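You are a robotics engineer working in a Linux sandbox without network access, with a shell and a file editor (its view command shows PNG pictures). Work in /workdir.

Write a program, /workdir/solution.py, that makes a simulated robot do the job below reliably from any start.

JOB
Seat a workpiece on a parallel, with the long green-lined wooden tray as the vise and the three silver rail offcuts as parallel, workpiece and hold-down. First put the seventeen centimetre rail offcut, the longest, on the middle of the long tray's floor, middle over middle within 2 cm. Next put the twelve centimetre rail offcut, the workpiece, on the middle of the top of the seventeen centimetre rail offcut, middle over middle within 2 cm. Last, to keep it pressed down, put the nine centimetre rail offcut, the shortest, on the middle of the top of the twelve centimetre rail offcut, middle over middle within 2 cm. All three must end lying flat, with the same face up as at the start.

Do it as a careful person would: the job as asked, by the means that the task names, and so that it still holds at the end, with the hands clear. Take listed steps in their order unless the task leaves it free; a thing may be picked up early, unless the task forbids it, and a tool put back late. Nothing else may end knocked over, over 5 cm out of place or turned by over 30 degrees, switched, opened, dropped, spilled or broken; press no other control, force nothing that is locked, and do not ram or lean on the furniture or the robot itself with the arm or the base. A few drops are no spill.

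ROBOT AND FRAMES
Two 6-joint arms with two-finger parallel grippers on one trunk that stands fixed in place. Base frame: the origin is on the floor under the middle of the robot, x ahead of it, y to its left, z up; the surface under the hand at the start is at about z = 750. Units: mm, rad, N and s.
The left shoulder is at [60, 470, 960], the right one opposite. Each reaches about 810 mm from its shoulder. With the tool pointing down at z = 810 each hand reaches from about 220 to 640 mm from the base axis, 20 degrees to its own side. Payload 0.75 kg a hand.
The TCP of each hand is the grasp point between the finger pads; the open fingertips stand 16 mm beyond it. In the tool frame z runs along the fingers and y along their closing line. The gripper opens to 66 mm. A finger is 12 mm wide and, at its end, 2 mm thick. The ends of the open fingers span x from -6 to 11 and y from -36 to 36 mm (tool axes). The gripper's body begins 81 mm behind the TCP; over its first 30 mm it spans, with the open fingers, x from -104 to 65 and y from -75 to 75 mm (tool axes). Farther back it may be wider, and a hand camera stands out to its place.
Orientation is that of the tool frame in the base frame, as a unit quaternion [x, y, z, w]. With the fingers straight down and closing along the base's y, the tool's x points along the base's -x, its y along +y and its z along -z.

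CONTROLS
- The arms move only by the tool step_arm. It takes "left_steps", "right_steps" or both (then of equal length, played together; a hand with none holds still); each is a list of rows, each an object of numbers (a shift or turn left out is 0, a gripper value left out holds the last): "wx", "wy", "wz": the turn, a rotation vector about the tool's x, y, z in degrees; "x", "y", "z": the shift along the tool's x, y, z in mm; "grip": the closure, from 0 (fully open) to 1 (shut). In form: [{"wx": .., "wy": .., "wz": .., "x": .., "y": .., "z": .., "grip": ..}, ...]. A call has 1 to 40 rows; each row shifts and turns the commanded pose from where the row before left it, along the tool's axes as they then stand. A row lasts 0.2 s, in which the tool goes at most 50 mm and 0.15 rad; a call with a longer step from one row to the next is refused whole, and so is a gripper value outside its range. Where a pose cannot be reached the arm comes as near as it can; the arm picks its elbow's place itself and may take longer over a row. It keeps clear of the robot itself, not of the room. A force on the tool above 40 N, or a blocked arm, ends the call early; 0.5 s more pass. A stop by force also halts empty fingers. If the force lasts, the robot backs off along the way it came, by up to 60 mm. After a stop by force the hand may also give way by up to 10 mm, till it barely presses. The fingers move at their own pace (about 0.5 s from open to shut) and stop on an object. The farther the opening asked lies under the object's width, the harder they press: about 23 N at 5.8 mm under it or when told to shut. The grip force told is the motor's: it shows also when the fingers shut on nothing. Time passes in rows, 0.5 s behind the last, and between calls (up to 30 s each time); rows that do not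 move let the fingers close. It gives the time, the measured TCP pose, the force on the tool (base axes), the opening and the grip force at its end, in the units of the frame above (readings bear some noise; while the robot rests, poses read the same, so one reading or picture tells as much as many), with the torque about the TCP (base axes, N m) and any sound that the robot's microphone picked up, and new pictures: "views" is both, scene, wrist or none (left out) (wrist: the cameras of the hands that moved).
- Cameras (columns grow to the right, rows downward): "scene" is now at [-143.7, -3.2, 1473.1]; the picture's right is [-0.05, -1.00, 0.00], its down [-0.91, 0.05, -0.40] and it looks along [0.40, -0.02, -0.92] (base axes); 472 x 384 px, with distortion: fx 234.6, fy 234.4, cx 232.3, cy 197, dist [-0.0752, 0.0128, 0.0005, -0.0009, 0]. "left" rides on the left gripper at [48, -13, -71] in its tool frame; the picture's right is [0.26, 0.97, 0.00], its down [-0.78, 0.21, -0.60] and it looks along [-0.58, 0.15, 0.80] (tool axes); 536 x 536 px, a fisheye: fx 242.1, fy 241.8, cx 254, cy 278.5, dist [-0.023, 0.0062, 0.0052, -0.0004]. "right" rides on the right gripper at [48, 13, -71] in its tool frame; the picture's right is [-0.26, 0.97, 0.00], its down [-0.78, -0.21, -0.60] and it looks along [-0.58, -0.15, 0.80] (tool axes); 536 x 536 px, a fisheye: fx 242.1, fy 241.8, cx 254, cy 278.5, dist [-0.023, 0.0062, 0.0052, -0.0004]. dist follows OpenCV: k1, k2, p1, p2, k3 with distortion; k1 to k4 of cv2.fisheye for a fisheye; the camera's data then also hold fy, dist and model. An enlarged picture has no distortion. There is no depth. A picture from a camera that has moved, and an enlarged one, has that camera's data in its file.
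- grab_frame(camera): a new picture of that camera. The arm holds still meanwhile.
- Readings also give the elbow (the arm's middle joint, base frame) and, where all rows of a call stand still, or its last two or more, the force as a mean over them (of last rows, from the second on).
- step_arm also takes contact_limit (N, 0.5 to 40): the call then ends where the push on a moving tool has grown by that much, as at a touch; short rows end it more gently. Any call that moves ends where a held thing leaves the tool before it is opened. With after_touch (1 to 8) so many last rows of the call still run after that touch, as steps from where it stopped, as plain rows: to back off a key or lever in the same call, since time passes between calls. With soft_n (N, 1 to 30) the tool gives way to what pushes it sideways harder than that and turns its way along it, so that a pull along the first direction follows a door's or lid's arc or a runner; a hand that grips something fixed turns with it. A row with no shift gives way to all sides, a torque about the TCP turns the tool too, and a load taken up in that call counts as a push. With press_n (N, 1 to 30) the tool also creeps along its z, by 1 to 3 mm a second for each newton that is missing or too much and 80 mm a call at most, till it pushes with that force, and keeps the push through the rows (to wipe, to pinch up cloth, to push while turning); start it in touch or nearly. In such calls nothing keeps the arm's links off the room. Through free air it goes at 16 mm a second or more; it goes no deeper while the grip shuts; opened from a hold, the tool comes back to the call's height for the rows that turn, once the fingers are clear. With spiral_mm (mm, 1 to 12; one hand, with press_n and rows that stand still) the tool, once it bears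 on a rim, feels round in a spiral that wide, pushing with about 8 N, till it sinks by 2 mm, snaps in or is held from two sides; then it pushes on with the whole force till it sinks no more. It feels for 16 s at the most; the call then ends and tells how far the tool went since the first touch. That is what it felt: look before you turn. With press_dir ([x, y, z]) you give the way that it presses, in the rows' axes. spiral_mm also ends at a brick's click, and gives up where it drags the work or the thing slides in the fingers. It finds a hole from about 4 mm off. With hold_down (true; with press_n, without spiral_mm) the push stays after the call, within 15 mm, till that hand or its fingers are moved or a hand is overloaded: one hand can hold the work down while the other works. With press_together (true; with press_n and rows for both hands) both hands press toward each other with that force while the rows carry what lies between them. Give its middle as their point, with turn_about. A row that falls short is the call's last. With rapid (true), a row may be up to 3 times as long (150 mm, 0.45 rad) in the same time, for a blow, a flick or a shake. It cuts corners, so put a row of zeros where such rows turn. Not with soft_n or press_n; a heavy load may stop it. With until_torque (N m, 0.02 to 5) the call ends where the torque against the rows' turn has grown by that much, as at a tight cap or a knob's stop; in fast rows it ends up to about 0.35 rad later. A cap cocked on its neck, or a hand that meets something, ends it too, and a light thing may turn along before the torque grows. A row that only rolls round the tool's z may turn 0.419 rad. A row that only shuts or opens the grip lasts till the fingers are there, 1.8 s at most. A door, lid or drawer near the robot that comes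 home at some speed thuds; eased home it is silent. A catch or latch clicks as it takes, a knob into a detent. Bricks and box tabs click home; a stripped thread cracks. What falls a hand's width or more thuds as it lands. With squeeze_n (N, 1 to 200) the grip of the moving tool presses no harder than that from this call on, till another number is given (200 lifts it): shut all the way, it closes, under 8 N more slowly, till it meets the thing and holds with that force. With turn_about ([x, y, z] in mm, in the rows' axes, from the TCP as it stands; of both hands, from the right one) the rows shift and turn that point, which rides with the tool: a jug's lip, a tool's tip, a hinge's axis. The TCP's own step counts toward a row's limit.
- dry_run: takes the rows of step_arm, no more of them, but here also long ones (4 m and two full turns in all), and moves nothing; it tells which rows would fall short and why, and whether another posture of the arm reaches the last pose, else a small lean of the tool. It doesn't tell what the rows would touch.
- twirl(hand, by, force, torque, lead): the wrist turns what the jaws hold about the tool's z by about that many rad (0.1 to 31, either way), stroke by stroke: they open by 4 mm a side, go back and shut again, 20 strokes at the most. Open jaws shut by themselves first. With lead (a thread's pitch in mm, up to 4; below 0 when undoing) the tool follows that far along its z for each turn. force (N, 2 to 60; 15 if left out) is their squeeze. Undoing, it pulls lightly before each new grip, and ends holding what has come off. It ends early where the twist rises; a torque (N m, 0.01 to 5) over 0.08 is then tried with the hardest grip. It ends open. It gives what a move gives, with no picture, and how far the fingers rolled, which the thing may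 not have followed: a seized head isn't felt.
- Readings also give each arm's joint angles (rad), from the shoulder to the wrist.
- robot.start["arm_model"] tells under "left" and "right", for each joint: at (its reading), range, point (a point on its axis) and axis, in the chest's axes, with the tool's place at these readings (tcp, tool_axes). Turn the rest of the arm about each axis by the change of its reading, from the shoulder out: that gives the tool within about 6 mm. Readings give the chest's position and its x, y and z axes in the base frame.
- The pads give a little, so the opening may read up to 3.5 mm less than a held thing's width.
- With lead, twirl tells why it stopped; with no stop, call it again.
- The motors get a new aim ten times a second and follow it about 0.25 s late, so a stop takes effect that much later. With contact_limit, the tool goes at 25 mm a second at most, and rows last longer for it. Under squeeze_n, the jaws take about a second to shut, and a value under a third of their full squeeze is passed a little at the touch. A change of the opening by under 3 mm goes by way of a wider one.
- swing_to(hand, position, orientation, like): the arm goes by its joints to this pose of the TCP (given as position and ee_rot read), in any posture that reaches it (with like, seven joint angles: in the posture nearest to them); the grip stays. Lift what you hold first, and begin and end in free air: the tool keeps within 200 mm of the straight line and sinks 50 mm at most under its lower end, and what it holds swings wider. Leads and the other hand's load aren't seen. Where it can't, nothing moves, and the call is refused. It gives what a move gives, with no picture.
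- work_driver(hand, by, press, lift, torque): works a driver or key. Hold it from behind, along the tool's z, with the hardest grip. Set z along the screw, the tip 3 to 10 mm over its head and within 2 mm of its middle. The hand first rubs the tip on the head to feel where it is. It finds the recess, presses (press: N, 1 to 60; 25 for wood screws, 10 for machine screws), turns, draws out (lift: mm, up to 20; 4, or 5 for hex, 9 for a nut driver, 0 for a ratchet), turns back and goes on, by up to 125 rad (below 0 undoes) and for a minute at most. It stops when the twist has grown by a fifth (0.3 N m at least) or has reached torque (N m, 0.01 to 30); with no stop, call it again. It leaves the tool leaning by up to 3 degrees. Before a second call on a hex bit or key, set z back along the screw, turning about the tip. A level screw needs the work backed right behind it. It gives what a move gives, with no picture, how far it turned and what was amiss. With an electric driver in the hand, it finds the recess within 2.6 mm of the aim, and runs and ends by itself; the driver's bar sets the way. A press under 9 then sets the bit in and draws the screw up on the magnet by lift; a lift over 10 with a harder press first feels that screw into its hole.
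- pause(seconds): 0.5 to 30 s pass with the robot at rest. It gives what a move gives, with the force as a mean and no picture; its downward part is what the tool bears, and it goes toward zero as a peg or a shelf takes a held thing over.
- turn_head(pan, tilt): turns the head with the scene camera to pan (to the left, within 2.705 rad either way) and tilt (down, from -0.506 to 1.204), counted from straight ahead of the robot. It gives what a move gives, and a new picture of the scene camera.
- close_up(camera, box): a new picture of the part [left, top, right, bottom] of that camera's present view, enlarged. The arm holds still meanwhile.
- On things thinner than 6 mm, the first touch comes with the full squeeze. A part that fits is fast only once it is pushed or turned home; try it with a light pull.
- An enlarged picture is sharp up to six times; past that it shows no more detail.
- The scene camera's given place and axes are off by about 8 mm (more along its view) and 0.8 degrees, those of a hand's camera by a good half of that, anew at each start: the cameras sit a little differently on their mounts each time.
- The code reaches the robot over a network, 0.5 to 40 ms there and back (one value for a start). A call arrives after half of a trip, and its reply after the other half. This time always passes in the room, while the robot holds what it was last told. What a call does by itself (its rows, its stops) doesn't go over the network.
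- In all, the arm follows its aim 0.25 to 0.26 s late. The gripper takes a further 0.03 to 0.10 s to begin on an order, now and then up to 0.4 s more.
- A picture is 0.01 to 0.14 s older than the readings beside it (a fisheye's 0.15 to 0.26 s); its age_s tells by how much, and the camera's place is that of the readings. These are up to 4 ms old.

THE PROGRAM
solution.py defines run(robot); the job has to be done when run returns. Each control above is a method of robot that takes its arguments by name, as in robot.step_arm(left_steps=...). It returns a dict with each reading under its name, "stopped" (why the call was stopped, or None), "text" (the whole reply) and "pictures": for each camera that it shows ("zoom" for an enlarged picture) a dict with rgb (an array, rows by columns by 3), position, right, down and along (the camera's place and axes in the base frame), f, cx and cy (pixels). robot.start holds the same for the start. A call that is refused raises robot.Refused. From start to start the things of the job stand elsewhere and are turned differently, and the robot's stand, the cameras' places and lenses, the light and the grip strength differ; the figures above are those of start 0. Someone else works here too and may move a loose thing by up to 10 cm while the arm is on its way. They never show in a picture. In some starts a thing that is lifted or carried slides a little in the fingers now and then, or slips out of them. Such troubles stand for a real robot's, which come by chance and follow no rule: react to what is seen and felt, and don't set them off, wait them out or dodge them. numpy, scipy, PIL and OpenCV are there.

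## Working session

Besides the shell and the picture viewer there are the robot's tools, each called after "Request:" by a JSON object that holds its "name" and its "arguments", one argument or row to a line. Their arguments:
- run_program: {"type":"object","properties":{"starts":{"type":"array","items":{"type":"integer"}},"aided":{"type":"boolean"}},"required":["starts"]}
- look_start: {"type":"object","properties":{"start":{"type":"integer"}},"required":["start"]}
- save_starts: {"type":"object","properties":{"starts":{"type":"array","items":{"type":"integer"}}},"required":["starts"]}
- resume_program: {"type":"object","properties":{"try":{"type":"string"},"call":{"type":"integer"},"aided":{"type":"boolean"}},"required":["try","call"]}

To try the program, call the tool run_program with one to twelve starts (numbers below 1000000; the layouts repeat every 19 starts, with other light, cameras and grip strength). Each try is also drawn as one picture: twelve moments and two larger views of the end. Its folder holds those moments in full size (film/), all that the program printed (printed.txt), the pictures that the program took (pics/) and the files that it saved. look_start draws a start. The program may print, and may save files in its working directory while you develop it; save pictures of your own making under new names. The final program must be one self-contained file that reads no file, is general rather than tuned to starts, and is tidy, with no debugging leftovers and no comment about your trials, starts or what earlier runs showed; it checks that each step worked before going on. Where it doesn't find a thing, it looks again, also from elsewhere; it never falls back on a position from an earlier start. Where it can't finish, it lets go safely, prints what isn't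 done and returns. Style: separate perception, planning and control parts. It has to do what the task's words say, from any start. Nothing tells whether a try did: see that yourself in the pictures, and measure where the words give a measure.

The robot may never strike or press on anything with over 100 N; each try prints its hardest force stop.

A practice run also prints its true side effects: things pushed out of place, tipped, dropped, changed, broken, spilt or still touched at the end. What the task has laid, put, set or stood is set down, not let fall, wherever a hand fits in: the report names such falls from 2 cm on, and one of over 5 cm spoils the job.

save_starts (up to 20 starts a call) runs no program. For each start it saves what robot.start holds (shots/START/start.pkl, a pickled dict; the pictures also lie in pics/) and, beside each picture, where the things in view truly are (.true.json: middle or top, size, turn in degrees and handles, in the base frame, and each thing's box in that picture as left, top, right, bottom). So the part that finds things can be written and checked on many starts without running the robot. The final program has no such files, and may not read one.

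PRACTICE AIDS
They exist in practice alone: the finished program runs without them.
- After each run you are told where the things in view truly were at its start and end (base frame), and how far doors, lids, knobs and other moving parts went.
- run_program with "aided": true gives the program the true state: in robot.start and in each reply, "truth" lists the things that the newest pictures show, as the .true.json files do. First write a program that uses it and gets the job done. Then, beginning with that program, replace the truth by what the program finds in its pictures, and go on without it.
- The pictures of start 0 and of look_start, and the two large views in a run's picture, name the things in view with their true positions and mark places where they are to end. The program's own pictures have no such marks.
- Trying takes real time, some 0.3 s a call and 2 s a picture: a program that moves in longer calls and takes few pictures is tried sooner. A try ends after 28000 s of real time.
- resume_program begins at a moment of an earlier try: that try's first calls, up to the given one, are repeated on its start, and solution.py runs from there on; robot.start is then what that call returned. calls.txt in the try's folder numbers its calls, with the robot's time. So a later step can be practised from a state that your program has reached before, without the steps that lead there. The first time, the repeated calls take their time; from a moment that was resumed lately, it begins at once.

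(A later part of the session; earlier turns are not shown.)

View /workdir/dev/m0.png

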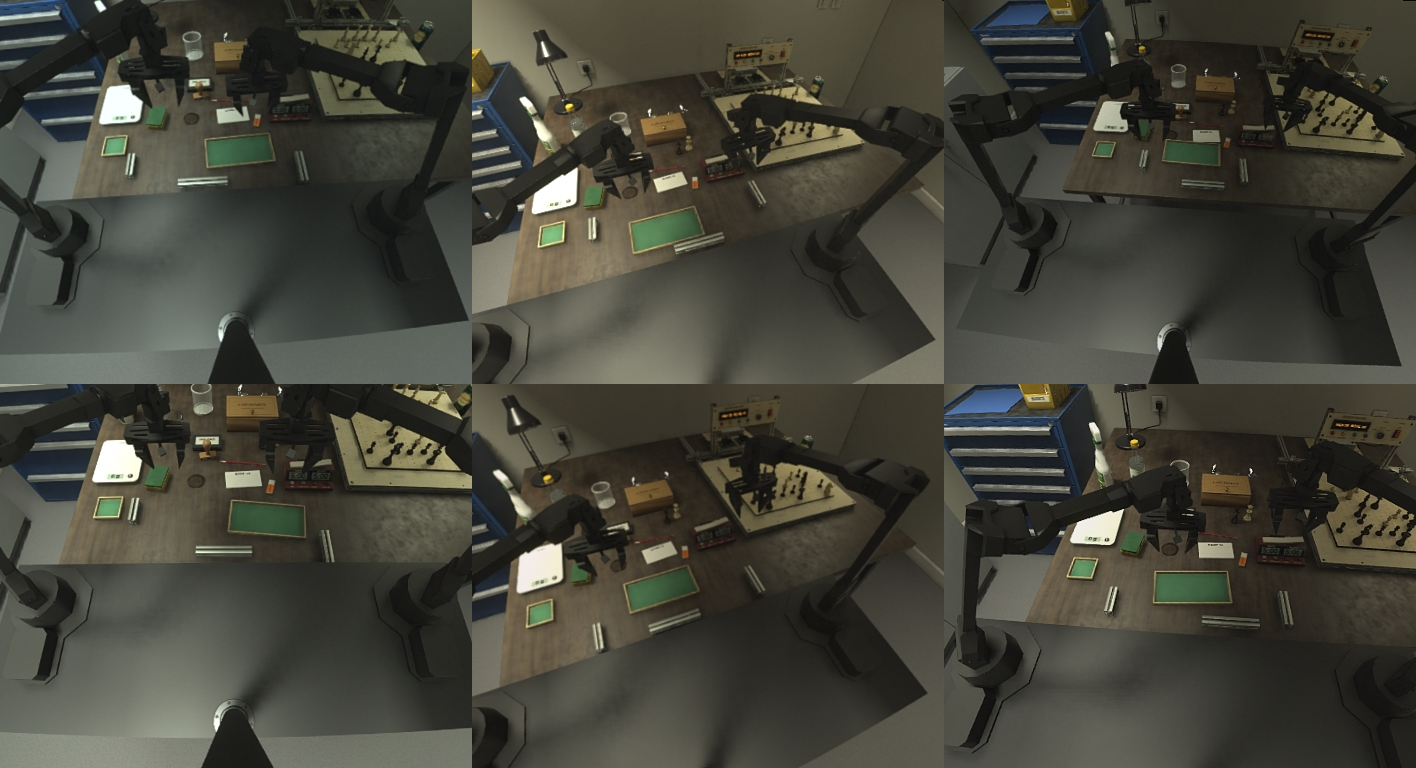

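View /workdir/dev/m1.png

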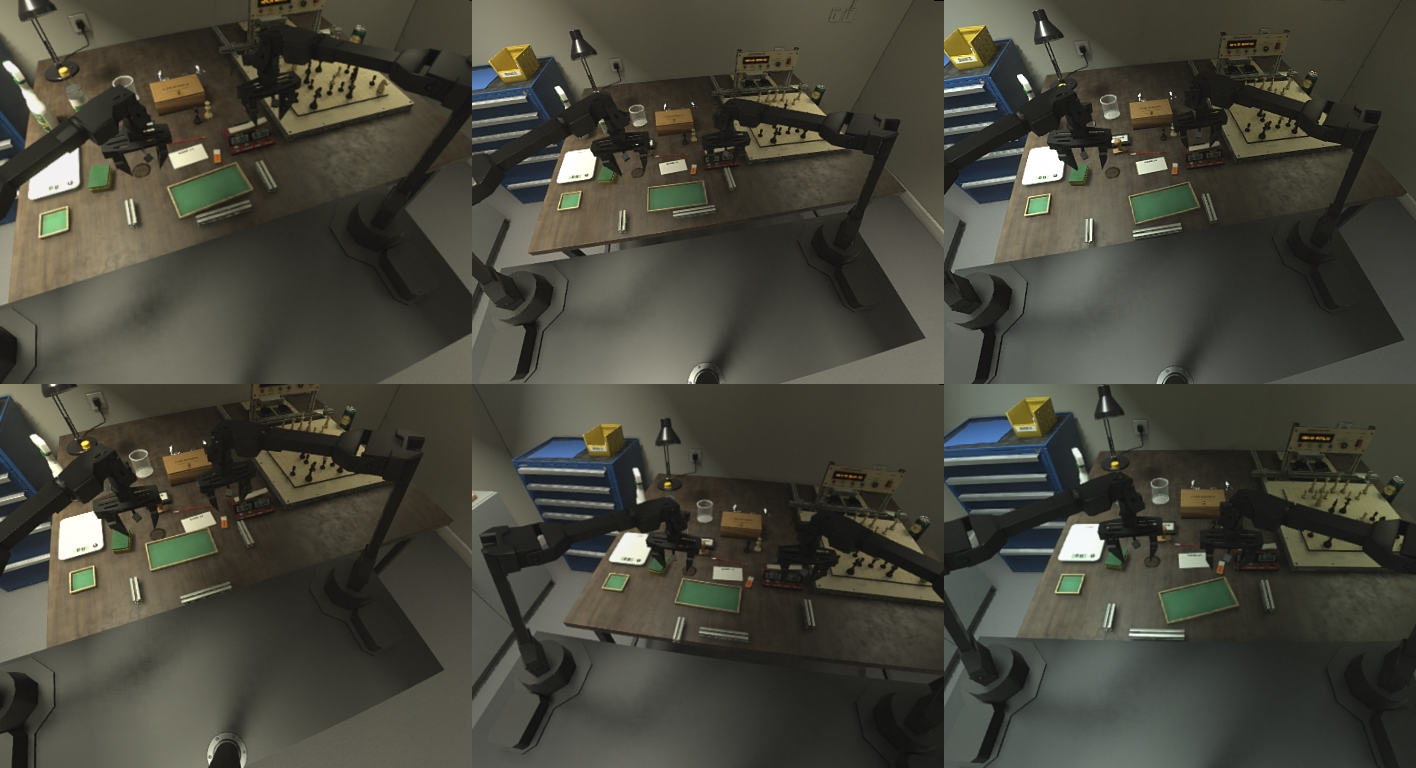

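View /workdir/dev/m2.png

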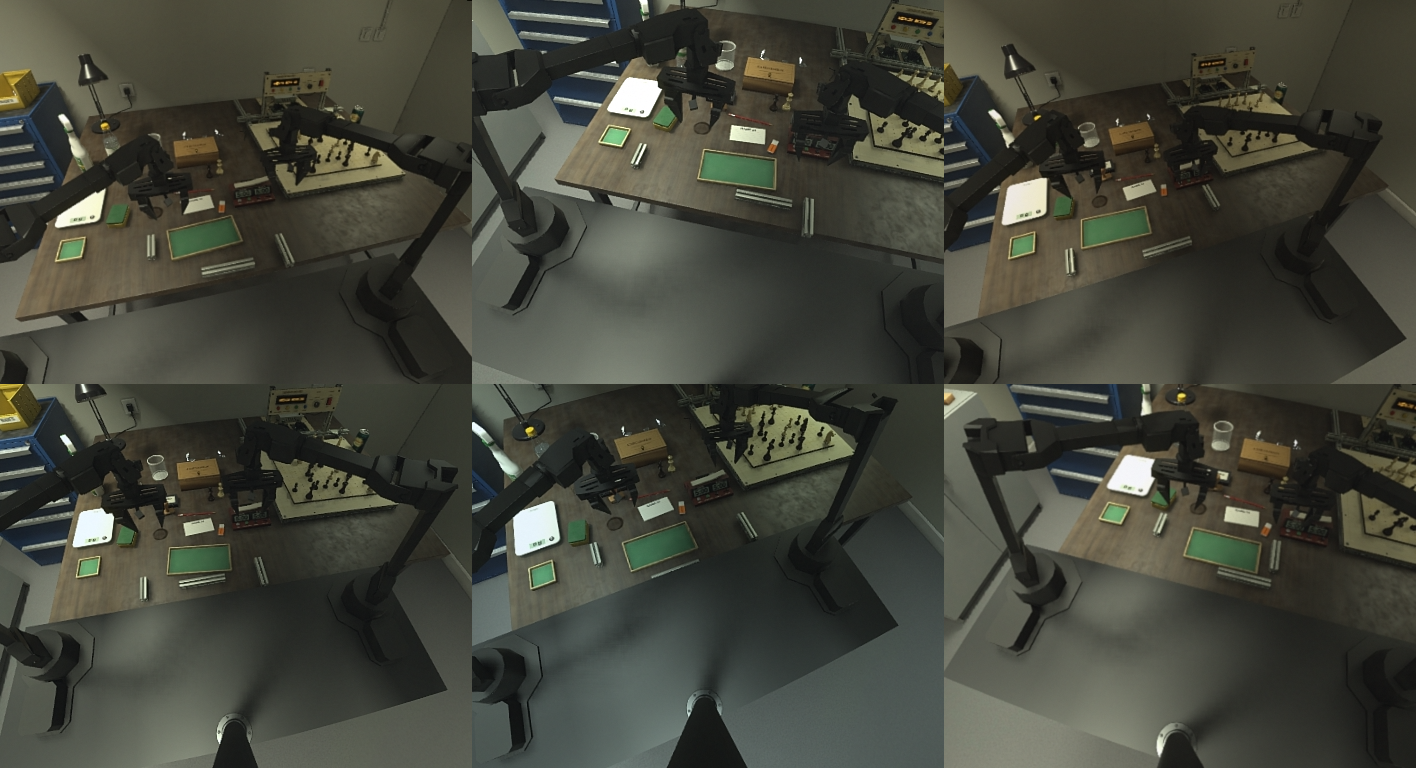

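```bash
cd /workdir; cat > solution.py <<'E'
import os, sys, time, pickle
import numpy as np
from scipy.spatial.transform import Rotation as Rot

LOG=[]
def rec(tag, r):
    LOG.append((tag, r)); 
    print('==',tag, r.get('stopped'), {k:v for k,v in r.items() if k in('t','right_position','right_ee_rot','right_wrist_force','right_width','right_joint angles')})
    return r
def down(yaw):
    return Rot.from_euler('z',yaw,degrees=True)*Rot.from_quat([0,1,0,0])
def rows(p0,R0,p1,R1,step=30,turn=0.12):
    rv=(R0.inv()*R1).as_rotvec()
    n=int(max(1,np.ceil(np.linalg.norm(p1-p0)/step),np.ceil(np.linalg.norm(rv)/turn)))
    out=[];R=R0
    for i in range(n):
        d=R.inv().apply((p1-p0)/n); w=np.degrees(rv/n)
        out.append(dict(x=d[0],y=d[1],z=d[2],wx=w[0],wy=w[1],wz=w[2])); R=R*Rot.from_rotvec(rv/n)
    return out
def run(robot):
    print(os.getcwd(), sys.path, os.listdir('.'))
    s=rec('start',robot.start)
    truth={t['name']:t for t in s['truth']} if isinstance(s['truth'],list) else s['truth']
    print(type(s['truth']), list(truth)[:30])
    r=rec('head',robot.turn_head(pan=0.0,tilt=0.95))
    print(r['text'])
    for box in ([120,150,360,270],[200,170,320,250],[190,200,260,250]):
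        r=rec('zoom',robot.close_up(camera='scene',box=box))
        print(r['text']); print({a:(b if a!='rgb' else b.shape) for a,b in r['pictures']['zoom'].items()})
    p=np.array(s['right_position']);R=Rot.from_quat(s['right_ee_rot'])
    for x in (260,230,206,190):
        for yaw in (90,-90):
            d=robot.dry_run(right_steps=rows(p,R,np.array([x,-70,900.]),down(yaw),100,1)+rows(np.array([x,-70,900.]),down(yaw),np.array([x,-70,770.]),down(yaw),10))
            print(x,yaw,d['text'])
    c=np.array(truth['twelve centimetre rail offcut']['centre'])
    for z,yaw in ((950,0),(880,0),(830,0),(800,0)):
        p1=np.array([c[0],c[1],z]);R1=down(yaw)
        r=rec(f'go {p1}',robot.step_arm(right_steps=rows(p,R,p1,R1))); p,R=p1,R1
        r=rec('pause',robot.pause(seconds=0.5))
        r=rec('pic',robot.grab_frame(camera='right'))
    print(r['text'])
    r=rec('zoom',robot.close_up(camera='right',box=[130,100,390,400]))
    print({a:(b if a!='rgb' else b.shape) for a,b in r['pictures']['zoom'].items()})
    r=rec('zoom',robot.close_up(camera='scene',box=[270,150,370,250]))
    for q,yaw in (((c[0],c[1],900),0),((373,-53,900),90),((373,-53,840),90),((246,83,900),90),((246,83,830),90)):
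        p1=np.array(q,float);R1=down(yaw)
        r=rec(f'go {p1}',robot.step_arm(right_steps=rows(p,R,p1,R1))); p,R=p1,R1
        r=rec('pause',robot.pause(seconds=0.5))
        r=rec('pic',robot.grab_frame(camera='right'))
        r=rec('zoom',robot.close_up(camera='scene',box=[150,130,330,270]))
    pickle.dump(LOG,open('log.pkl','wb'))
E
```

```text
(no output)
```

Request:
{"name": "run_program", "arguments": {
  "starts": [0],
  "aided": true
}}

```text
start 0: the program ran to its end; ended at 24 s after 46 calls; force stops 0; side effects: none; picture: runs/002_start0/film.png
truly, at the start (base frame, mm): seventeen centimetre rail offcut middle [246.0, 83.0, 763.0], turned 0.0 degrees; capture tray top [373.0, -53.0, 755.0], turned 3.0 degrees; twelve centimetre rail offcut middle [285.0, -267.0, 763.0], turned -90.0 degrees; nine centimetre rail offcut middle [333.0, 343.0, 763.0], turned -90.0 degrees; capture tray middle [373.0, -53.0, 758.0], turned 3.0 degrees; eraser middle [515.0, -135.0, 756.0], turned -15.0 degrees; clock minutes button middle [521.0, -209.0, 771.0], slid to -0.0 (shut 0.0, open 3.0); clock start button middle [521.0, -248.0, 771.0], slid to -0.0 (shut 0.0, open 3.0); score card middle [560.0, -40.0, 750.0], turned -86.0 degrees; clock rocker middle [569.0, -270.0, 813.0], turned to -6.0 degrees (shut -6.0, open 6.0); clock reset button middle [521.0, -287.0, 771.0], slid to -0.0 (shut 0.0, open 3.0); chess clock middle [563.0, -270.0, 779.0], turned -90.0 degrees; clock power switch middle [521.0, -335.0, 772.0], slid to 14.0 (shut 0.0, open 14.0); pencil middle [635.0, -40.0, 754.0], turned -96.0 degrees; battery lid middle [610.0, -270.0, 778.0], turned to -0.0 degrees (shut 0.0, open 88.0); sponge middle [550.0, 265.0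, 766.0]
truly, at the end (base frame, mm): seventeen centimetre rail offcut middle [290.0, 172.0, 763.0], turned 5.0 degrees; capture tray top [373.0, -53.0, 755.0], turned 3.0 degrees; twelve centimetre rail offcut middle [285.0, -267.0, 763.0], turned -90.0 degrees; nine centimetre rail offcut middle [333.0, 343.0, 763.0], turned -90.0 degrees; capture tray middle [373.0, -53.0, 758.0], turned 3.0 degrees; score card middle [560.0, -40.0, 750.0], turned -86.0 degrees; eraser middle [515.0, -135.0, 756.0], turned -15.0 degrees; sponge middle [550.0, 265.0, 766.0]; weighing tray middle [430.0, 420.0, 758.0], turned -90.0 degrees; clock minutes button middle [521.0, -209.0, 771.0], slid to -0.0 (shut 0.0, open 3.0); pencil middle [635.0, -40.0, 754.0], turned -96.0 degrees; rubber stamp middle [670.0, 90.0, 789.0], turned -80.0 degrees; clock start button middle [521.0, -248.0, 771.0], slid to -0.0 (shut 0.0, open 3.0)
truly, parts that move: clock minutes button slides from 0 (shut) to 3 (open) mm: -0 at the start, -0 to -0 on the way, -0 at the end; clock start button slides from 0 (shut) to 3 (open) mm: -0 at the start, -0 to -0 on the way, -0 at the end; clock rocker turns from -6 (shut) to 6 (open) degrees: -6 at the start, -6 to -6 on the way, -6 at the end; clock reset button slides from 0 (shut) to 3 (open) mm: -0 at the start, -0 to -0 on the way, -0 at the end; clock power switch slides from 0 (shut) to 14 (open) mm: 14 at the start, 14 to 14 on the way, 14 at the end; battery lid turns from 0 (shut) to 88 (open) degrees: -0 at the start, -0 to -0 on the way, -0 at the end; battery lid catch slides from 0 (shut) to 9 (open) mm: 0 at the start, 0 to 0 on the way, 0 at the end
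6.1, 'right_joint angles': [0.73, -0.016, 0.0, 2.182, 0.005, 0.991, 0.724]}
== pause None {'t': 12.5, 'right_position': [283.6, -269.5, 893.8], 'right_ee_rot': [-0.001, 1.0, -0.004, -0.007], 'right_wrist_force': [0.6, 0.2, -9.4], 'right_width': 66.1, 'right_joint angles': [0.73, -0.017, 0.0, 2.178, 0.005, 0.997, 0.724]}
== pic None {}
== zoom None {}
== go [373. -53. 900.] None {'t': 15.9, 'right_position': [373.7, -54.2, 903.8], 'right_ee_rot': [-0.705, 0.709, 0.001, 0.002], 'right_wrist_force': [-11.9, -16.0, -1.4], 'right_width': 66.1, 'right_joint angles': [0.925, 0.639, 0.0, 1.14, 0.0, 1.361, -0.642]}
== pause None {'t': 16.9, 'right_position': [374.0, -53.6, 903.5], 'right_ee_rot': [-0.706, 0.708, 0.0, 0.001], 'right_wrist_force': [-11.4, -16.0, -1.8], 'right_width': 66.1, 'right_joint angles': [0.925, 0.642, 0.0, 1.134, 0.0, 1.363, -0.644]}
== pic None {}
== zoom None {}
== go [373. -53. 840.] None {'t': 17.9, 'right_position': [375.8, -50.5, 847.9], 'right_ee_rot': [-0.706, 0.708, 0.001, 0.004], 'right_wrist_force': [2.2, 2.2, 5.3], 'right_width': 66.1, 'right_joint angles': [0.925, 0.71, 0.0, 1.203, 0.0, 1.22, -0.644]}
== pause None {'t': 18.9, 'right_position': [375.4, -50.6, 846.2], 'right_ee_rot': [-0.706, 0.708, 0.001, 0.005], 'right_wrist_force': [3.2, 2.8, 4.7], 'right_width': 66.1, 'right_joint angles': [0.925, 0.71, 0.0, 1.21, 0.0, 1.211, -0.644]}
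== pic None {}
== zoom None {}
== go [246.  83. 900.] None {'t': 20.9, 'right_position': [247.8, 82.1, 903.8], 'right_ee_rot': [-0.707, 0.707, -0.001, 0.003], 'right_wrist_force': [-8.6, -23.1, -2.7], 'right_width': 66.1, 'right_joint angles': [1.244, 0.997, 0.0, 0.473, -0.005, 1.67, -0.328]}
== pause None {'t': 21.9, 'right_position': [247.9, 82.6, 904.1], 'right_ee_rot': [-0.707, 0.707, -0.002, 0.002], 'right_wrist_force': [-8.9, -26.6, -2.4], 'right_width': 66.1, 'right_joint angles': [1.244, 1.004, 0.0, 0.457, -0.005, 1.679, -0.326]}
== pic None {}
== zoom None {}
== go [246.  83. 830.] None {'t': 23.0, 'right_position': [246.6, 80.5, 826.9], 'right_ee_rot': [0.707, -0.707, 0.006, 0.004], 'right_wrist_force': [5.7, 17.3, 0.3], 'right_width': 66.1, 'right_joint angles': [1.246, 1.018, 0.0, 0.689, -0.005, 1.449, -0.325]}
== pause None {'t': 24.0, 'right_position': [246.2, 80.1, 824.9], 'right_ee_rot': [0.707, -0.707, 0.006, 0.006], 'right_wrist_force': [-0.1, 0.0, -0.8], 'right_width': 66.1, 'right_joint angles': [1.246, 1.018, 0.0, 0.696, -0.005, 1.443, -0.325]}
== pic None {}
== zoom None {}
```

```bash
cd /workdir; ls runs/*/ runs/002_start0/pics; cut -c1-330 runs/002_start0/printed.txt | grep -v '^left_\|^chest\|^right_\|^head' | head -80; cat runs/002_start0/calls.txt | cut -c1-150 | head -8
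```

```text
runs/002_start0/:
calls.txt
film
film.png
log.pkl
pics
printed.txt
solution.py

runs/002_start0/pics:
000_left.json
000_left.png
000_right.json
000_right.png
000_scene.json
000_scene.png
001_scene.json
001_scene.png
002_zoom.json
002_zoom.png
003_zoom.json
003_zoom.png
004_zoom.json
004_zoom.png
015_right.json
015_right.png
019_right.json
019_right.png
022_right.json
022_right.png
025_right.json
025_right.png
026_zoom.json
026_zoom.png
027_zoom.json
027_zoom.png
031_right.json
031_right.png
032_zoom.json
032_zoom.png
036_right.json
036_right.png
037_zoom.json
037_zoom.png
040_right.json
040_right.png
041_zoom.json
041_zoom.png
044_right.json
044_right.png
045_zoom.json
045_zoom.png
049_right.json
049_right.png
050_zoom.json
050_zoom.png
== start None {'t': 0.0, 'right_position': [341.2, -92.8, 990.6], 'right_ee_rot': [0.0, 1.0, -0.004, -0.004], 'right_wrist_force': [0.3, 0.4, -0.1], 'right_width': 66.1, 'right_joint angles': [0.929, 0.408, 0.0, 1.234, 0.002, 1.511, 0.929]}
<class 'list'> ['seventeen centimetre rail offcut', 'capture tray', 'twelve centimetre rail offcut', 'nine centimetre rail offcut', 'eraser', 'clock minutes button', 'clock start button', 'score card', 'clock rocker', 'clock reset button', 'chess clock', 'clock power switch', 'pencil', 'battery lid', 'sponge']
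== head None {'t': 1.2, 'right_position': [341.6, -93.0, 990.6], 'right_ee_rot': [0.0, 1.0, -0.005, -0.004], 'right_wrist_force': [1.8, 1.9, 1.2], 'right_width': 66.1, 'right_joint angles': [0.93, 0.408, 0.0, 1.234, 0.0, 1.511, 0.929]}
t: 1.2
== zoom None {}
1.91 times; it has an f, cx and cy of its own
{'position': array([-128.3,   -0. , 1487.7]), 'right': array([-3.e-04, -1.e+00,  0.e+00]), 'down': array([-8.138e-01,  2.000e-04, -5.811e-01]), 'along': array([ 5.811e-01, -2.000e-04, -8.138e-01]), 'f': 449.0, 'cx': 219.7, 'cy': 165.5, 'age_s': 0.045, 'rgb': (383, 472, 3)}
== zoom None {}
3.88 times; it has an f, cx and cy of its own
{'position': array([-128.3,   -0. , 1487.7]), 'right': array([-3.e-04, -1.e+00,  0.e+00]), 'down': array([-8.138e-01,  2.000e-04, -5.811e-01]), 'along': array([ 5.811e-01, -2.000e-04, -8.138e-01]), 'f': 911.1, 'cx': 125.9, 'cy': 139.7, 'age_s': 0.041, 'rgb': (383, 472, 3)}
== zoom None {}
6.71 times; it has an f, cx and cy of its own
{'position': array([-128.3,   -0. , 1487.7]), 'right': array([-3.e-04, -1.e+00,  0.e+00]), 'down': array([-8.138e-01,  2.000e-04, -5.811e-01]), 'along': array([ 5.811e-01, -2.000e-04, -8.138e-01]), 'f': 1573.7, 'cx': 285.3, 'cy': 2.5, 'age_s': 0.028, 'rgb': (383, 472, 3)}
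260 90 every row is in reach
260 -90 every row is in reach
230 90 right hand would fall short: row 13, 14, 15 (row 13: the arm would meet the robot's body; short by 7.0 mm and 0.0 rad; no clear posture reaches the last pose from here; it does with the tool turned by [-0.192, 0.192, 0.0] rad about the base axes)
230 -90 right hand would fall short: row 13, 14, 15 (row 13: the arm would meet the robot's body; short by 6.0 mm and 0.0 rad; no clear posture reaches the last pose from here; it does with the tool turned by [0.0, 0.262, 0.0] rad about the base axes)
206 90 right hand would fall short: row 8, 9, 10, 11, 12, 13, 14, 15 (row 8: the arm would meet the robot's body; short by 5.0 mm and 0.0 rad; no clear posture reaches the last pose from here)
206 -90 right hand would fall short: row 8, 9, 10, 11, 12, 13, 14, 15 (row 8: the arm would meet the robot's body; short by 5.0 mm and 0.0 rad; no clear posture reaches the last pose from here)
190 90 right hand would fall short: row 8, 9, 10, 11, 12, 13, 14, 15 (row 8: the arm would meet the robot's body; short by 5.0 mm and 0.0 rad; no clear posture reaches the last pose from here)
190 -90 right hand would fall short: row 8, 9, 10, 11, 12, 13, 14, 15 (row 8: the arm would meet the robot's body; short by 5.0 mm and 0.0 rad; no clear posture reaches the last pose from here)
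== go [ 285. -267.  950.] None {'t': 3.3, 'right_position': [285.5, -264.0, 946.3], 'right_ee_rot': [-0.001, 1.0, -0.003, -0.005], 'right_wrist_force': [8.8, 9.2, 0.1], 'right_width': 66.1, 'right_joint angles': [0.738, -0.091, 0.0, 2.066, 0.003, 1.178, 0.735]}
== pause None {'t': 4.3, 'right_position': [284.8, -265.2, 946.0], 'right_ee_rot': [-0.001, 1.0, -0.003, -0.005], 'right_wrist_force': [8.7, 9.6, 0.3], 'right_width': 66.1, 'right_joint angles': [0.737, -0.096, 0.0, 2.072, 0.003, 1.176, 0.733]}
== pic None {}
== go [ 285. -267.  880.] None {'t': 5.4, 'right_position': [285.6, -263.9, 885.7], 'right_ee_rot': [-0.001, 1.0, 0.007, 0.005], 'right_wrist_force': [1.5, 1.0, 5.6], 'right_width': 66.1, 'right_joint angles': [0.738, -0.003, 0.0, 2.197, 0.005, 0.932, 0.731]}
== pause None {'t': 6.4, 'right_position': [285.3, -264.0, 884.8], 'right_ee_rot': [-0.001, 1.0, 0.007, 0.005], 'right_wrist_force': [0.8, 0.7, 5.7], 'right_width': 66.1, 'right_joint angles': [0.738, -0.002, 0.0, 2.199, 0.005, 0.929, 0.731]}
== pic None {}
== go [ 285. -267.  830.] None {'t': 7.4, 'right_position': [286.6, -263.1, 836.2], 'right_ee_rot': [-0.001, 1.0, 0.008, 0.005], 'right_wrist_force': [0.7, 2.0, 5.4], 'right_width': 66.1, 'right_joint angles': [0.737, 0.117, 0.0, 2.253, 0.007, 0.754, 0.73]}
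== pause None {'t': 8.4, 'right_position': [286.5, -263.5, 834.9], 'right_ee_rot': [-0.001, 1.0, 0.008, 0.005], 'right_wrist_force': [0.3, 1.9, 5.4], 'right_width': 66.1, 'right_joint angles': [0.737, 0.12, 0.0, 2.255, 0.007, 0.749, 0.73]}
== pic None {}
== go [ 285. -267.  800.] None {'t': 9.1, 'right_position': [288.5, -263.2, 806.8], 'right_ee_rot': [-0.001, 1.0, 0.008, 0.005], 'right_wrist_force': [0.6, 1.5, 5.3], 'right_width': 66.1, 'right_joint angles': [0.733, 0.201, 0.0, 2.272, 0.009, 0.649, 0.724]}
== pause None {'t': 10.1, 'right_position': [288.1, -263.4, 805.6], 'right_ee_rot': [-0.001, 1.0, 0.008, 0.005], 'right_wrist_force': [1.2, 2.2, 6.0], 'right_width': 66.1, 'right_joint angles': [0.733, 0.206, 0.0, 2.272, 0.009, 0.646, 0.724]}
== pic None {}
taken
== zoom None {}
{'position': array([ 239.2, -251.5,  875.9]), 'right': array([0.2537, 0.9671, 0.0175]), 'down': array([ 0.7705, -0.213 ,  0.6008]), 'along': array([ 0.5848, -0.1389, -0.7991]), 'f': 311.0, 'cx': 253.1, 'cy': 338.1, 'age_s': 0.188, 'rgb': (536, 536, 3)}
== zoom None {}
== go [ 285. -267.  900.] None {'t': 11.5, 'right_position': [283.4, -269.5, 892.6], 'right_ee_rot': [-0.001, 1.0, -0.004, -0.007], 'right_wrist_force': [1.5, 0.2, -9.1], 'right_width': 66.1, 'right_joint angles': [0.73, -0.016, 0.0, 2.182, 0.005, 0.991, 0.724]}
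== pause None {'t': 12.5, 'right_position': [283.6, -269.5, 893.8], 'right_ee_rot': [-0.001, 1.0, -0.004, -0.007], 'right_wrist_force': [0.6, 0.2, -9.4], 'right_width': 66.1, 'right_joint angles': [0.73, -0.017, 0.0, 2.178, 0.005, 0.997, 0.724]}
== pic None {}
== zoom None {}
== go [373. -53. 900.] None {'t': 15.9, 'right_position': [373.7, -54.2, 903.8], 'right_ee_rot': [-0.705, 0.709, 0.001, 0.002], 'right_wrist_force': [-11.9, -16.0, -1.4], 'right_width': 66.1, 'right_joint angles': [0.925, 0.639, 0.0, 1.14, 0.0, 1.361, -0.642]}
== pause None {'t': 16.9, 'right_position': [374.0, -53.6, 903.5], 'right_ee_rot': [-0.706, 0.708, 0.0, 0.001], 'right_wrist_force': [-11.4, -16.0, -1.8], 'right_width': 66.1, 'right_joint angles': [0.925, 0.642, 0.0, 1.134, 0.0, 1.363, -0.644]}
== pic None {}
== zoom None {}
== go [373. -53. 840.] None {'t': 17.9, 'right_position': [375.8, -50.5, 847.9], 'right_ee_rot': [-0.706, 0.708, 0.001, 0.004], 'right_wrist_force': [2.2, 2.2, 5.3], 'right_width': 66.1, 'right_joint angles': [0.925, 0.71, 0.0, 1.203, 0.0, 1.22, -0.644]}
== pause None {'t': 18.9, 'right_position': [375.4, -50.6, 846.2], 'right_ee_rot': [-0.706, 0.708, 0.001, 0.005], 'right_wrist_force': [3.2, 2.8, 4.7], 'right_width': 66.1, 'right_joint angles': [0.925, 0.71, 0.0, 1.21, 0.0, 1.211, -0.644]}
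== pic None {}
== zoom None {}
== go [246.  83. 900.] None {'t': 20.9, 'right_position': [247.8, 82.1, 903.8], 'right_ee_rot': [-0.707, 0.707, -0.001, 0.003], 'right_wrist_force': [-8.6, -23.1, -2.7], 'right_width': 66.1, 'right_joint angles': [1.244, 0.997, 0.0, 0.473, -0.005, 1.67, -0.328]}
== pause None {'t': 21.9, 'right_position': [247.9, 82.6, 904.1], 'right_ee_rot': [-0.707, 0.707, -0.002, 0.002], 'right_wrist_force': [-8.9, -26.6, -2.4], 'right_width': 66.1, 'right_joint angles': [1.244, 1.004, 0.0, 0.457, -0.005, 1.679, -0.326]}
== pic None {}
== zoom None {}
== go [246.  83. 830.] None {'t': 23.0, 'right_position': [246.6, 80.5, 826.9], 'right_ee_rot': [0.707, -0.707, 0.006, 0.004], 'right_wrist_force': [5.7, 17.3, 0.3], 'right_width': 66.1, 'right_joint angles': [1.246, 1.018, 0.0, 0.689, -0.005, 1.449, -0.325]}
== pause None {'t': 24.0, 'right_position': [246.2, 80.1, 824.9], 'right_ee_rot': [0.707, -0.707, 0.006, 0.006], 'right_wrist_force': [-0.1, 0.0, -0.8], 'right_width': 66.1, 'right_joint angles': [1.246, 1.018, 0.0, 0.696, -0.005, 1.443, -0.325]}
== pic None {}
== zoom None {}
1 1.2 s turn_head
2 1.2 s close_up
3 1.2 s close_up
4 1.2 s close_up
5 1.2 s dry_run
6 1.3 s dry_run
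7 1.3 s dry_run
8 1.3 s dry_run
```

View /workdir/runs/002_start0/film.png

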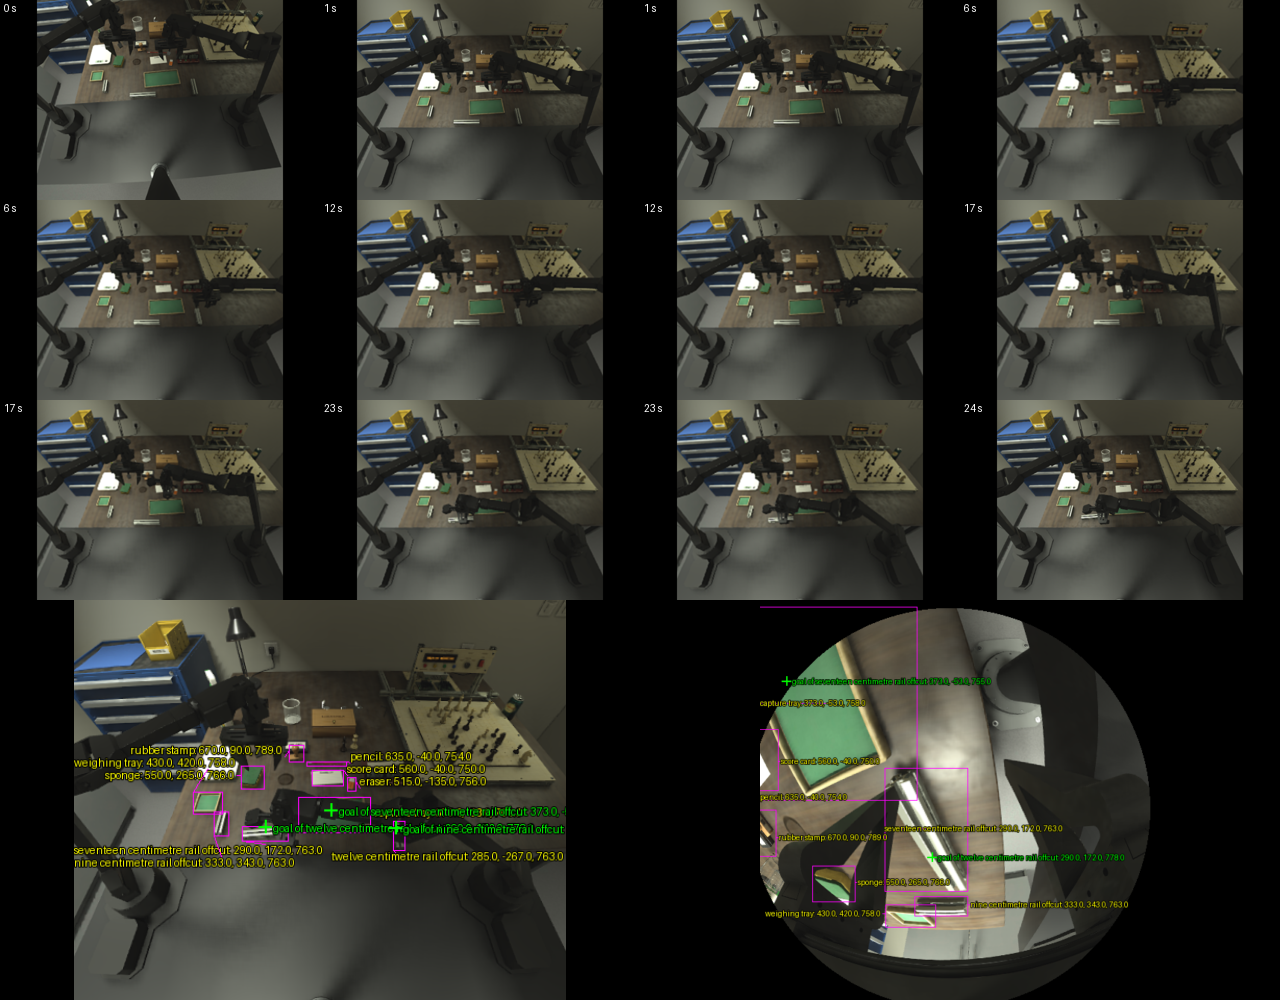

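```bash
cd /workdir; cat > dev/mont.py <<'E'
import sys,cv2,numpy as np
def mont(ims,cols,out,scale=1,labels=None):
    ims=[cv2.resize(i,None,fx=scale,fy=scale,interpolation=cv2.INTER_AREA if scale<1 else cv2.INTER_CUBIC) if scale!=1 else i.copy() for i in ims]
    H=max(i.shape[0] for i in ims);W=max(i.shape[1] for i in ims)
    rows=(len(ims)+cols-1)//cols
    o=np.zeros((rows*H,cols*W,3),np.uint8)
    for j,im in enumerate(ims):
        if labels: cv2.putText(im,str(labels[j]),(3,14),0,0.45,(0,255,255),1)
        o[(j//cols)*H:(j//cols)*H+im.shape[0],(j%cols)*W:(j%cols)*W+im.shape[1]]=im
    cv2.imwrite(out,o)
if __name__=='__main__':
    mont([cv2.imread(f) for f in sys.argv[4:]],int(sys.argv[2]),sys.argv[1],float(sys.argv[3]),[f.split('/')[-1][:-4] for f in sys.argv[4:]])
E
cd runs/002_start0/pics; python3 ../../../dev/mont.py /workdir/dev/a.png 3 1 002_zoom.png 003_zoom.png 004_zoom.png 027_zoom.png 041_zoom.png 050_zoom.png;  python3 ../../../dev/mont.py /workdir/dev/b.png 3 1 015_right.png 019_right.png 025_right.png 026_zoom.png 036_right.png 040_right.png
```

```text
(no output)
```

View /workdir/dev/a.png

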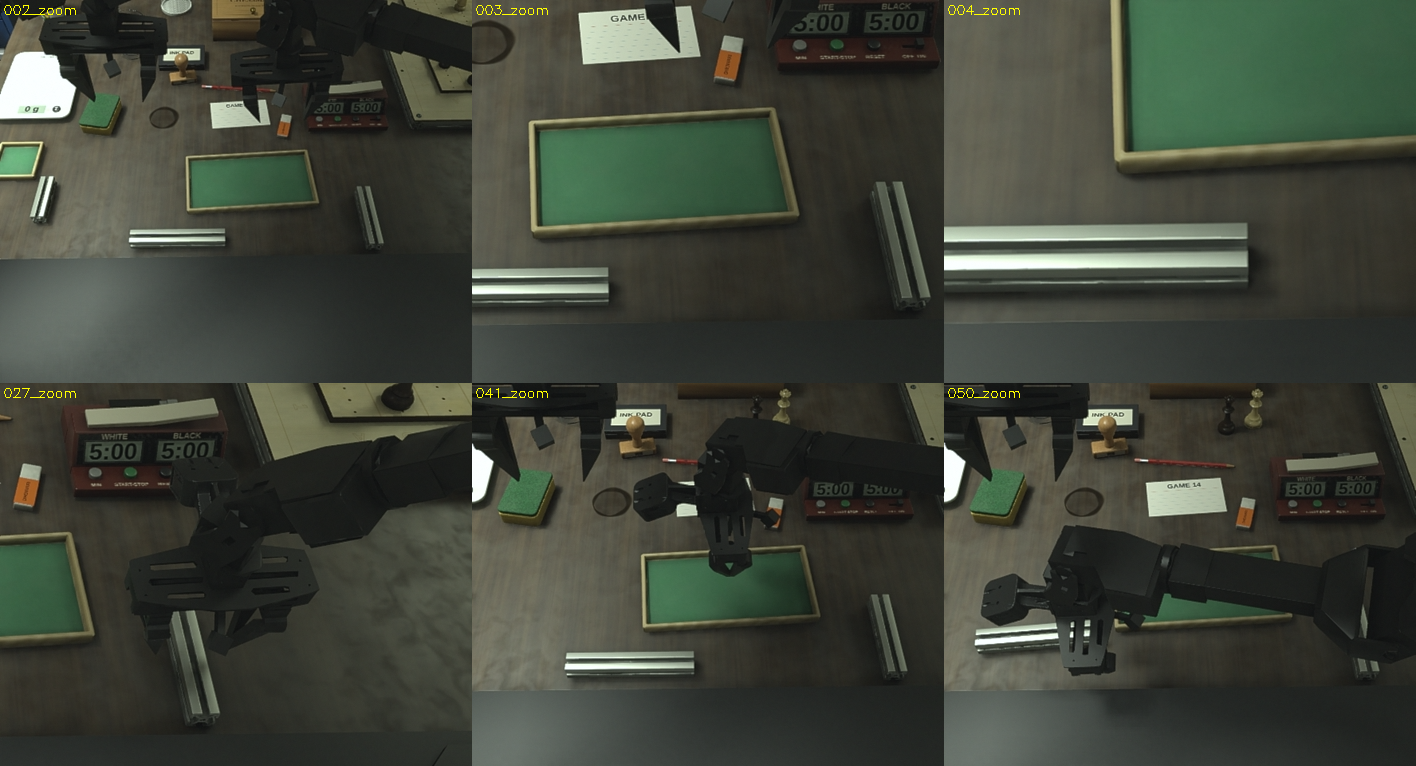

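View /workdir/dev/b.png

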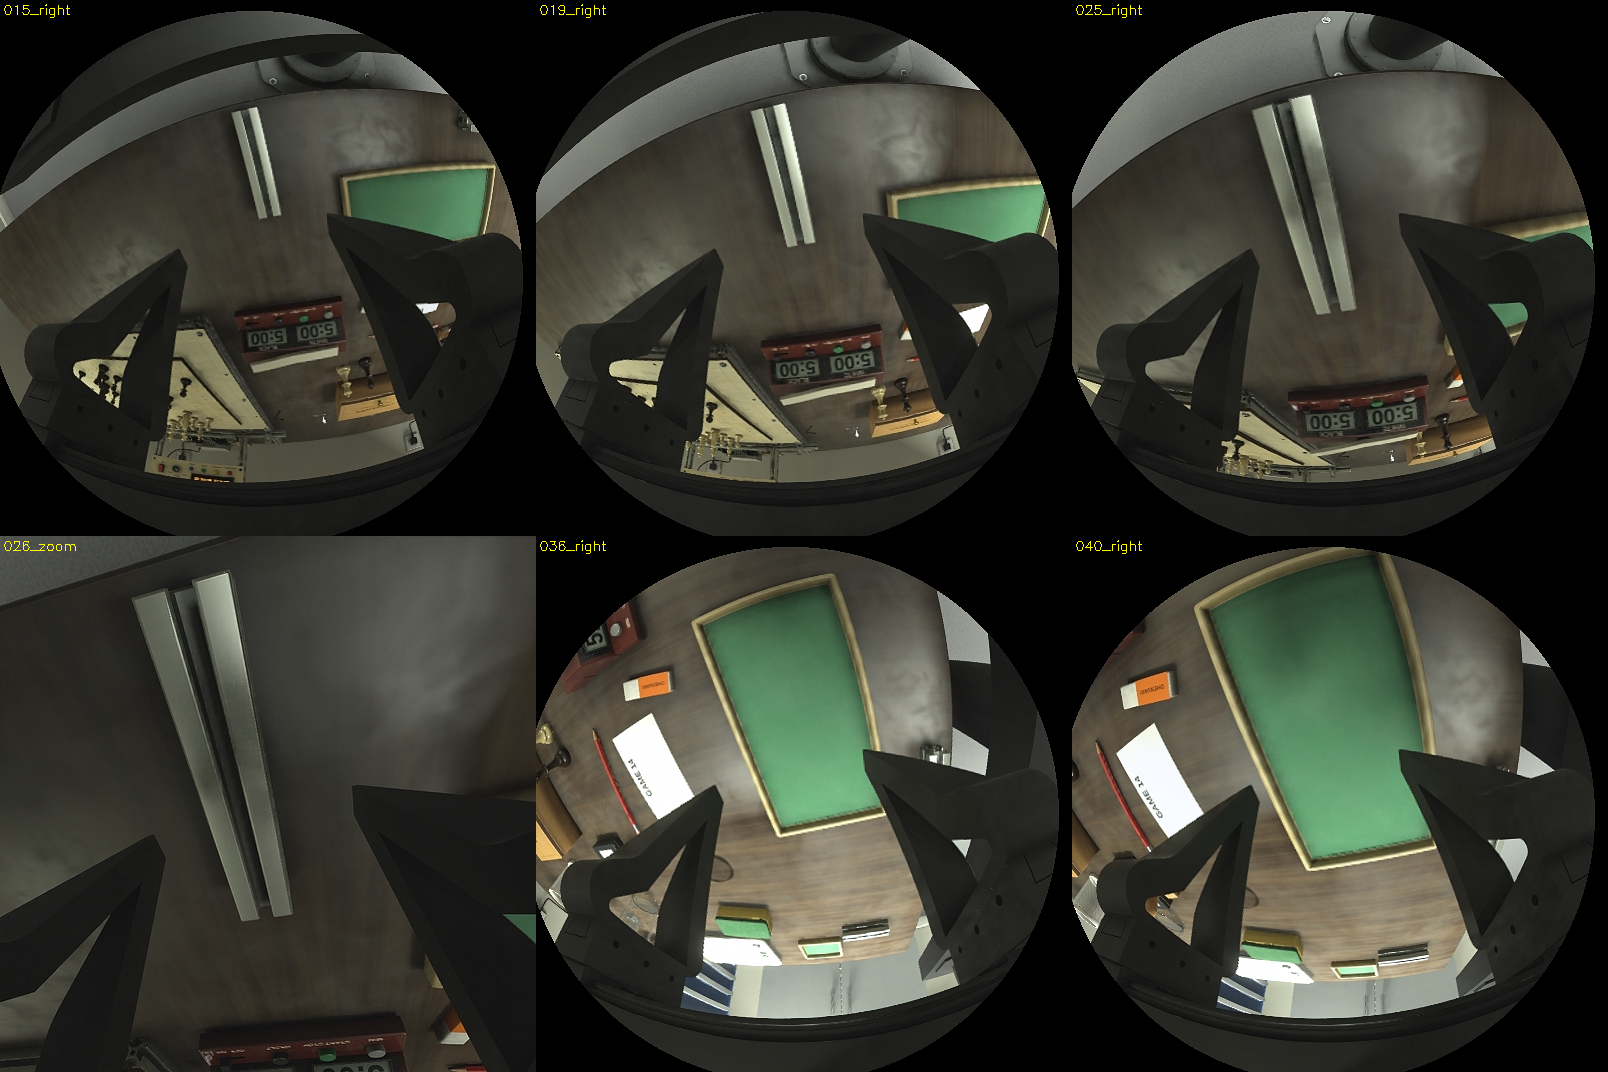

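```bash
cd /workdir; cat > solution.py <<'E'
import os, sys, time, pickle, re
import numpy as np
from scipy.spatial.transform import Rotation as Rot

LOG=[]
def rec(tag, r):
    LOG.append((tag, r)); 
    print('==',tag, r.get('stopped'), {k[6:] if k!='t' else k:v for k,v in r.items() if k in('t','right_position','right_ee_rot','right_wrist_force','right_width','right_finger_force')})
    return r
def down(yaw,pitch=0,lean=0):
    return Rot.from_euler('y',lean,degrees=True)*Rot.from_euler('z',yaw,degrees=True)*Rot.from_euler('y',-pitch,degrees=True)*Rot.from_quat([0,1,0,0])
def rows(p0,R0,p1,R1,step=30,turn=0.12):
    p0=np.array(p0,float);p1=np.array(p1,float)
    rv=(R0.inv()*R1).as_rotvec()
    n=int(max(1,np.ceil(np.linalg.norm(p1-p0)/step-1e-6),np.ceil(np.linalg.norm(rv)/turn)))
    out=[];R=R0
    for i in range(n):
        d=R.inv().apply((p1-p0)/n); w=np.degrees(rv/n)
        out.append(dict(x=d[0],y=d[1],z=d[2],wx=w[0],wy=w[1],wz=w[2])); R=R*Rot.from_rotvec(rv/n)
    return out
def run(robot):
    s=rec('start',robot.start)
    p=np.array(s['right_position']);R=Rot.from_quat(s['right_ee_rot'])
    def probe(y,z,yaw,pitch,lean,grip=None):
        R1=down(yaw,pitch,lean)
        a=rows(p,R,[290,y,z],R1,400,1)
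        b=rows([290,y,z],R1,[140,y,z],R1,5)
        if grip is not None: a[0]['grip']=grip
        t=robot.dry_run(right_steps=a+b)['text']
        m=re.search(r'row (\d+)',t)
        print((y,z,yaw,pitch,lean,grip),'first bad x',290-5*(int(m.group(1))-len(a)) if m else None, t[t.find('(row'):][:110])
    for z in (900,860,840,820,800,785,770):
        probe(-70,z,90,0,0)
    for lean in (5,10,15,20,25,30,40):
        probe(-70,772,90,0,lean)
    probe(-70,772,90,0,0,0.5)
    probe(-70,772,-90,0,0)
    probe(-70,772,-90,0,15)
    for pitch in (10,20,30,-20): probe(-70,772,90,pitch,0)
    probe(-70,772,90,20,15)
    for y in (-200,-300,-400,50): probe(y,772,90,0,0)
    for y in (-200,-300,-400): probe(y,772,0,0,0); probe(y,772,0,15,0)
    probe(-70,772,180,0,0); probe(-70,772,45,0,0); probe(-70,772,70,0,0); probe(-70,772,110,0,0)
    robot.turn_head(pan=0.0,tilt=0.95)
    def go(p1,R1,**k):
        nonlocal p,R
        r=rec(f'go {p1}',robot.step_arm(right_steps=rows(p,R,p1,R1),**k)); p,R=np.array(p1,float),R1
    go([330,-100,930],down(0,0))
    go([330,-100,930],down(90,0)); rec('zoom',robot.close_up(camera='scene',box=[215,100,325,220]))
    go([400,-100,930],down(90,0,-60)); rec('zoom',robot.close_up(camera='scene',box=[215,100,335,220]))
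    go([400,-100,930],down(0,60,0)); rec('zoom',robot.close_up(camera='scene',box=[215,100,335,220]))
    go([380,-267,830],down(0,0,0)); rec('pic',robot.grab_frame(camera='right'))
    go([400,-200,830],down(0,0,0)); 
    go([400,-200,830],down(-90,0,0));
    go([400,-267,830],down(-170,0,0));
    go([330,-267,815],down(-170,20,0)); rec('pic',robot.grab_frame(camera='right'))
    rec('zoom',robot.close_up(camera='right',box=[150,100,350,300]))
    pickle.dump(LOG,open('log.pkl','wb'))
E
```

```text
(no output)
```

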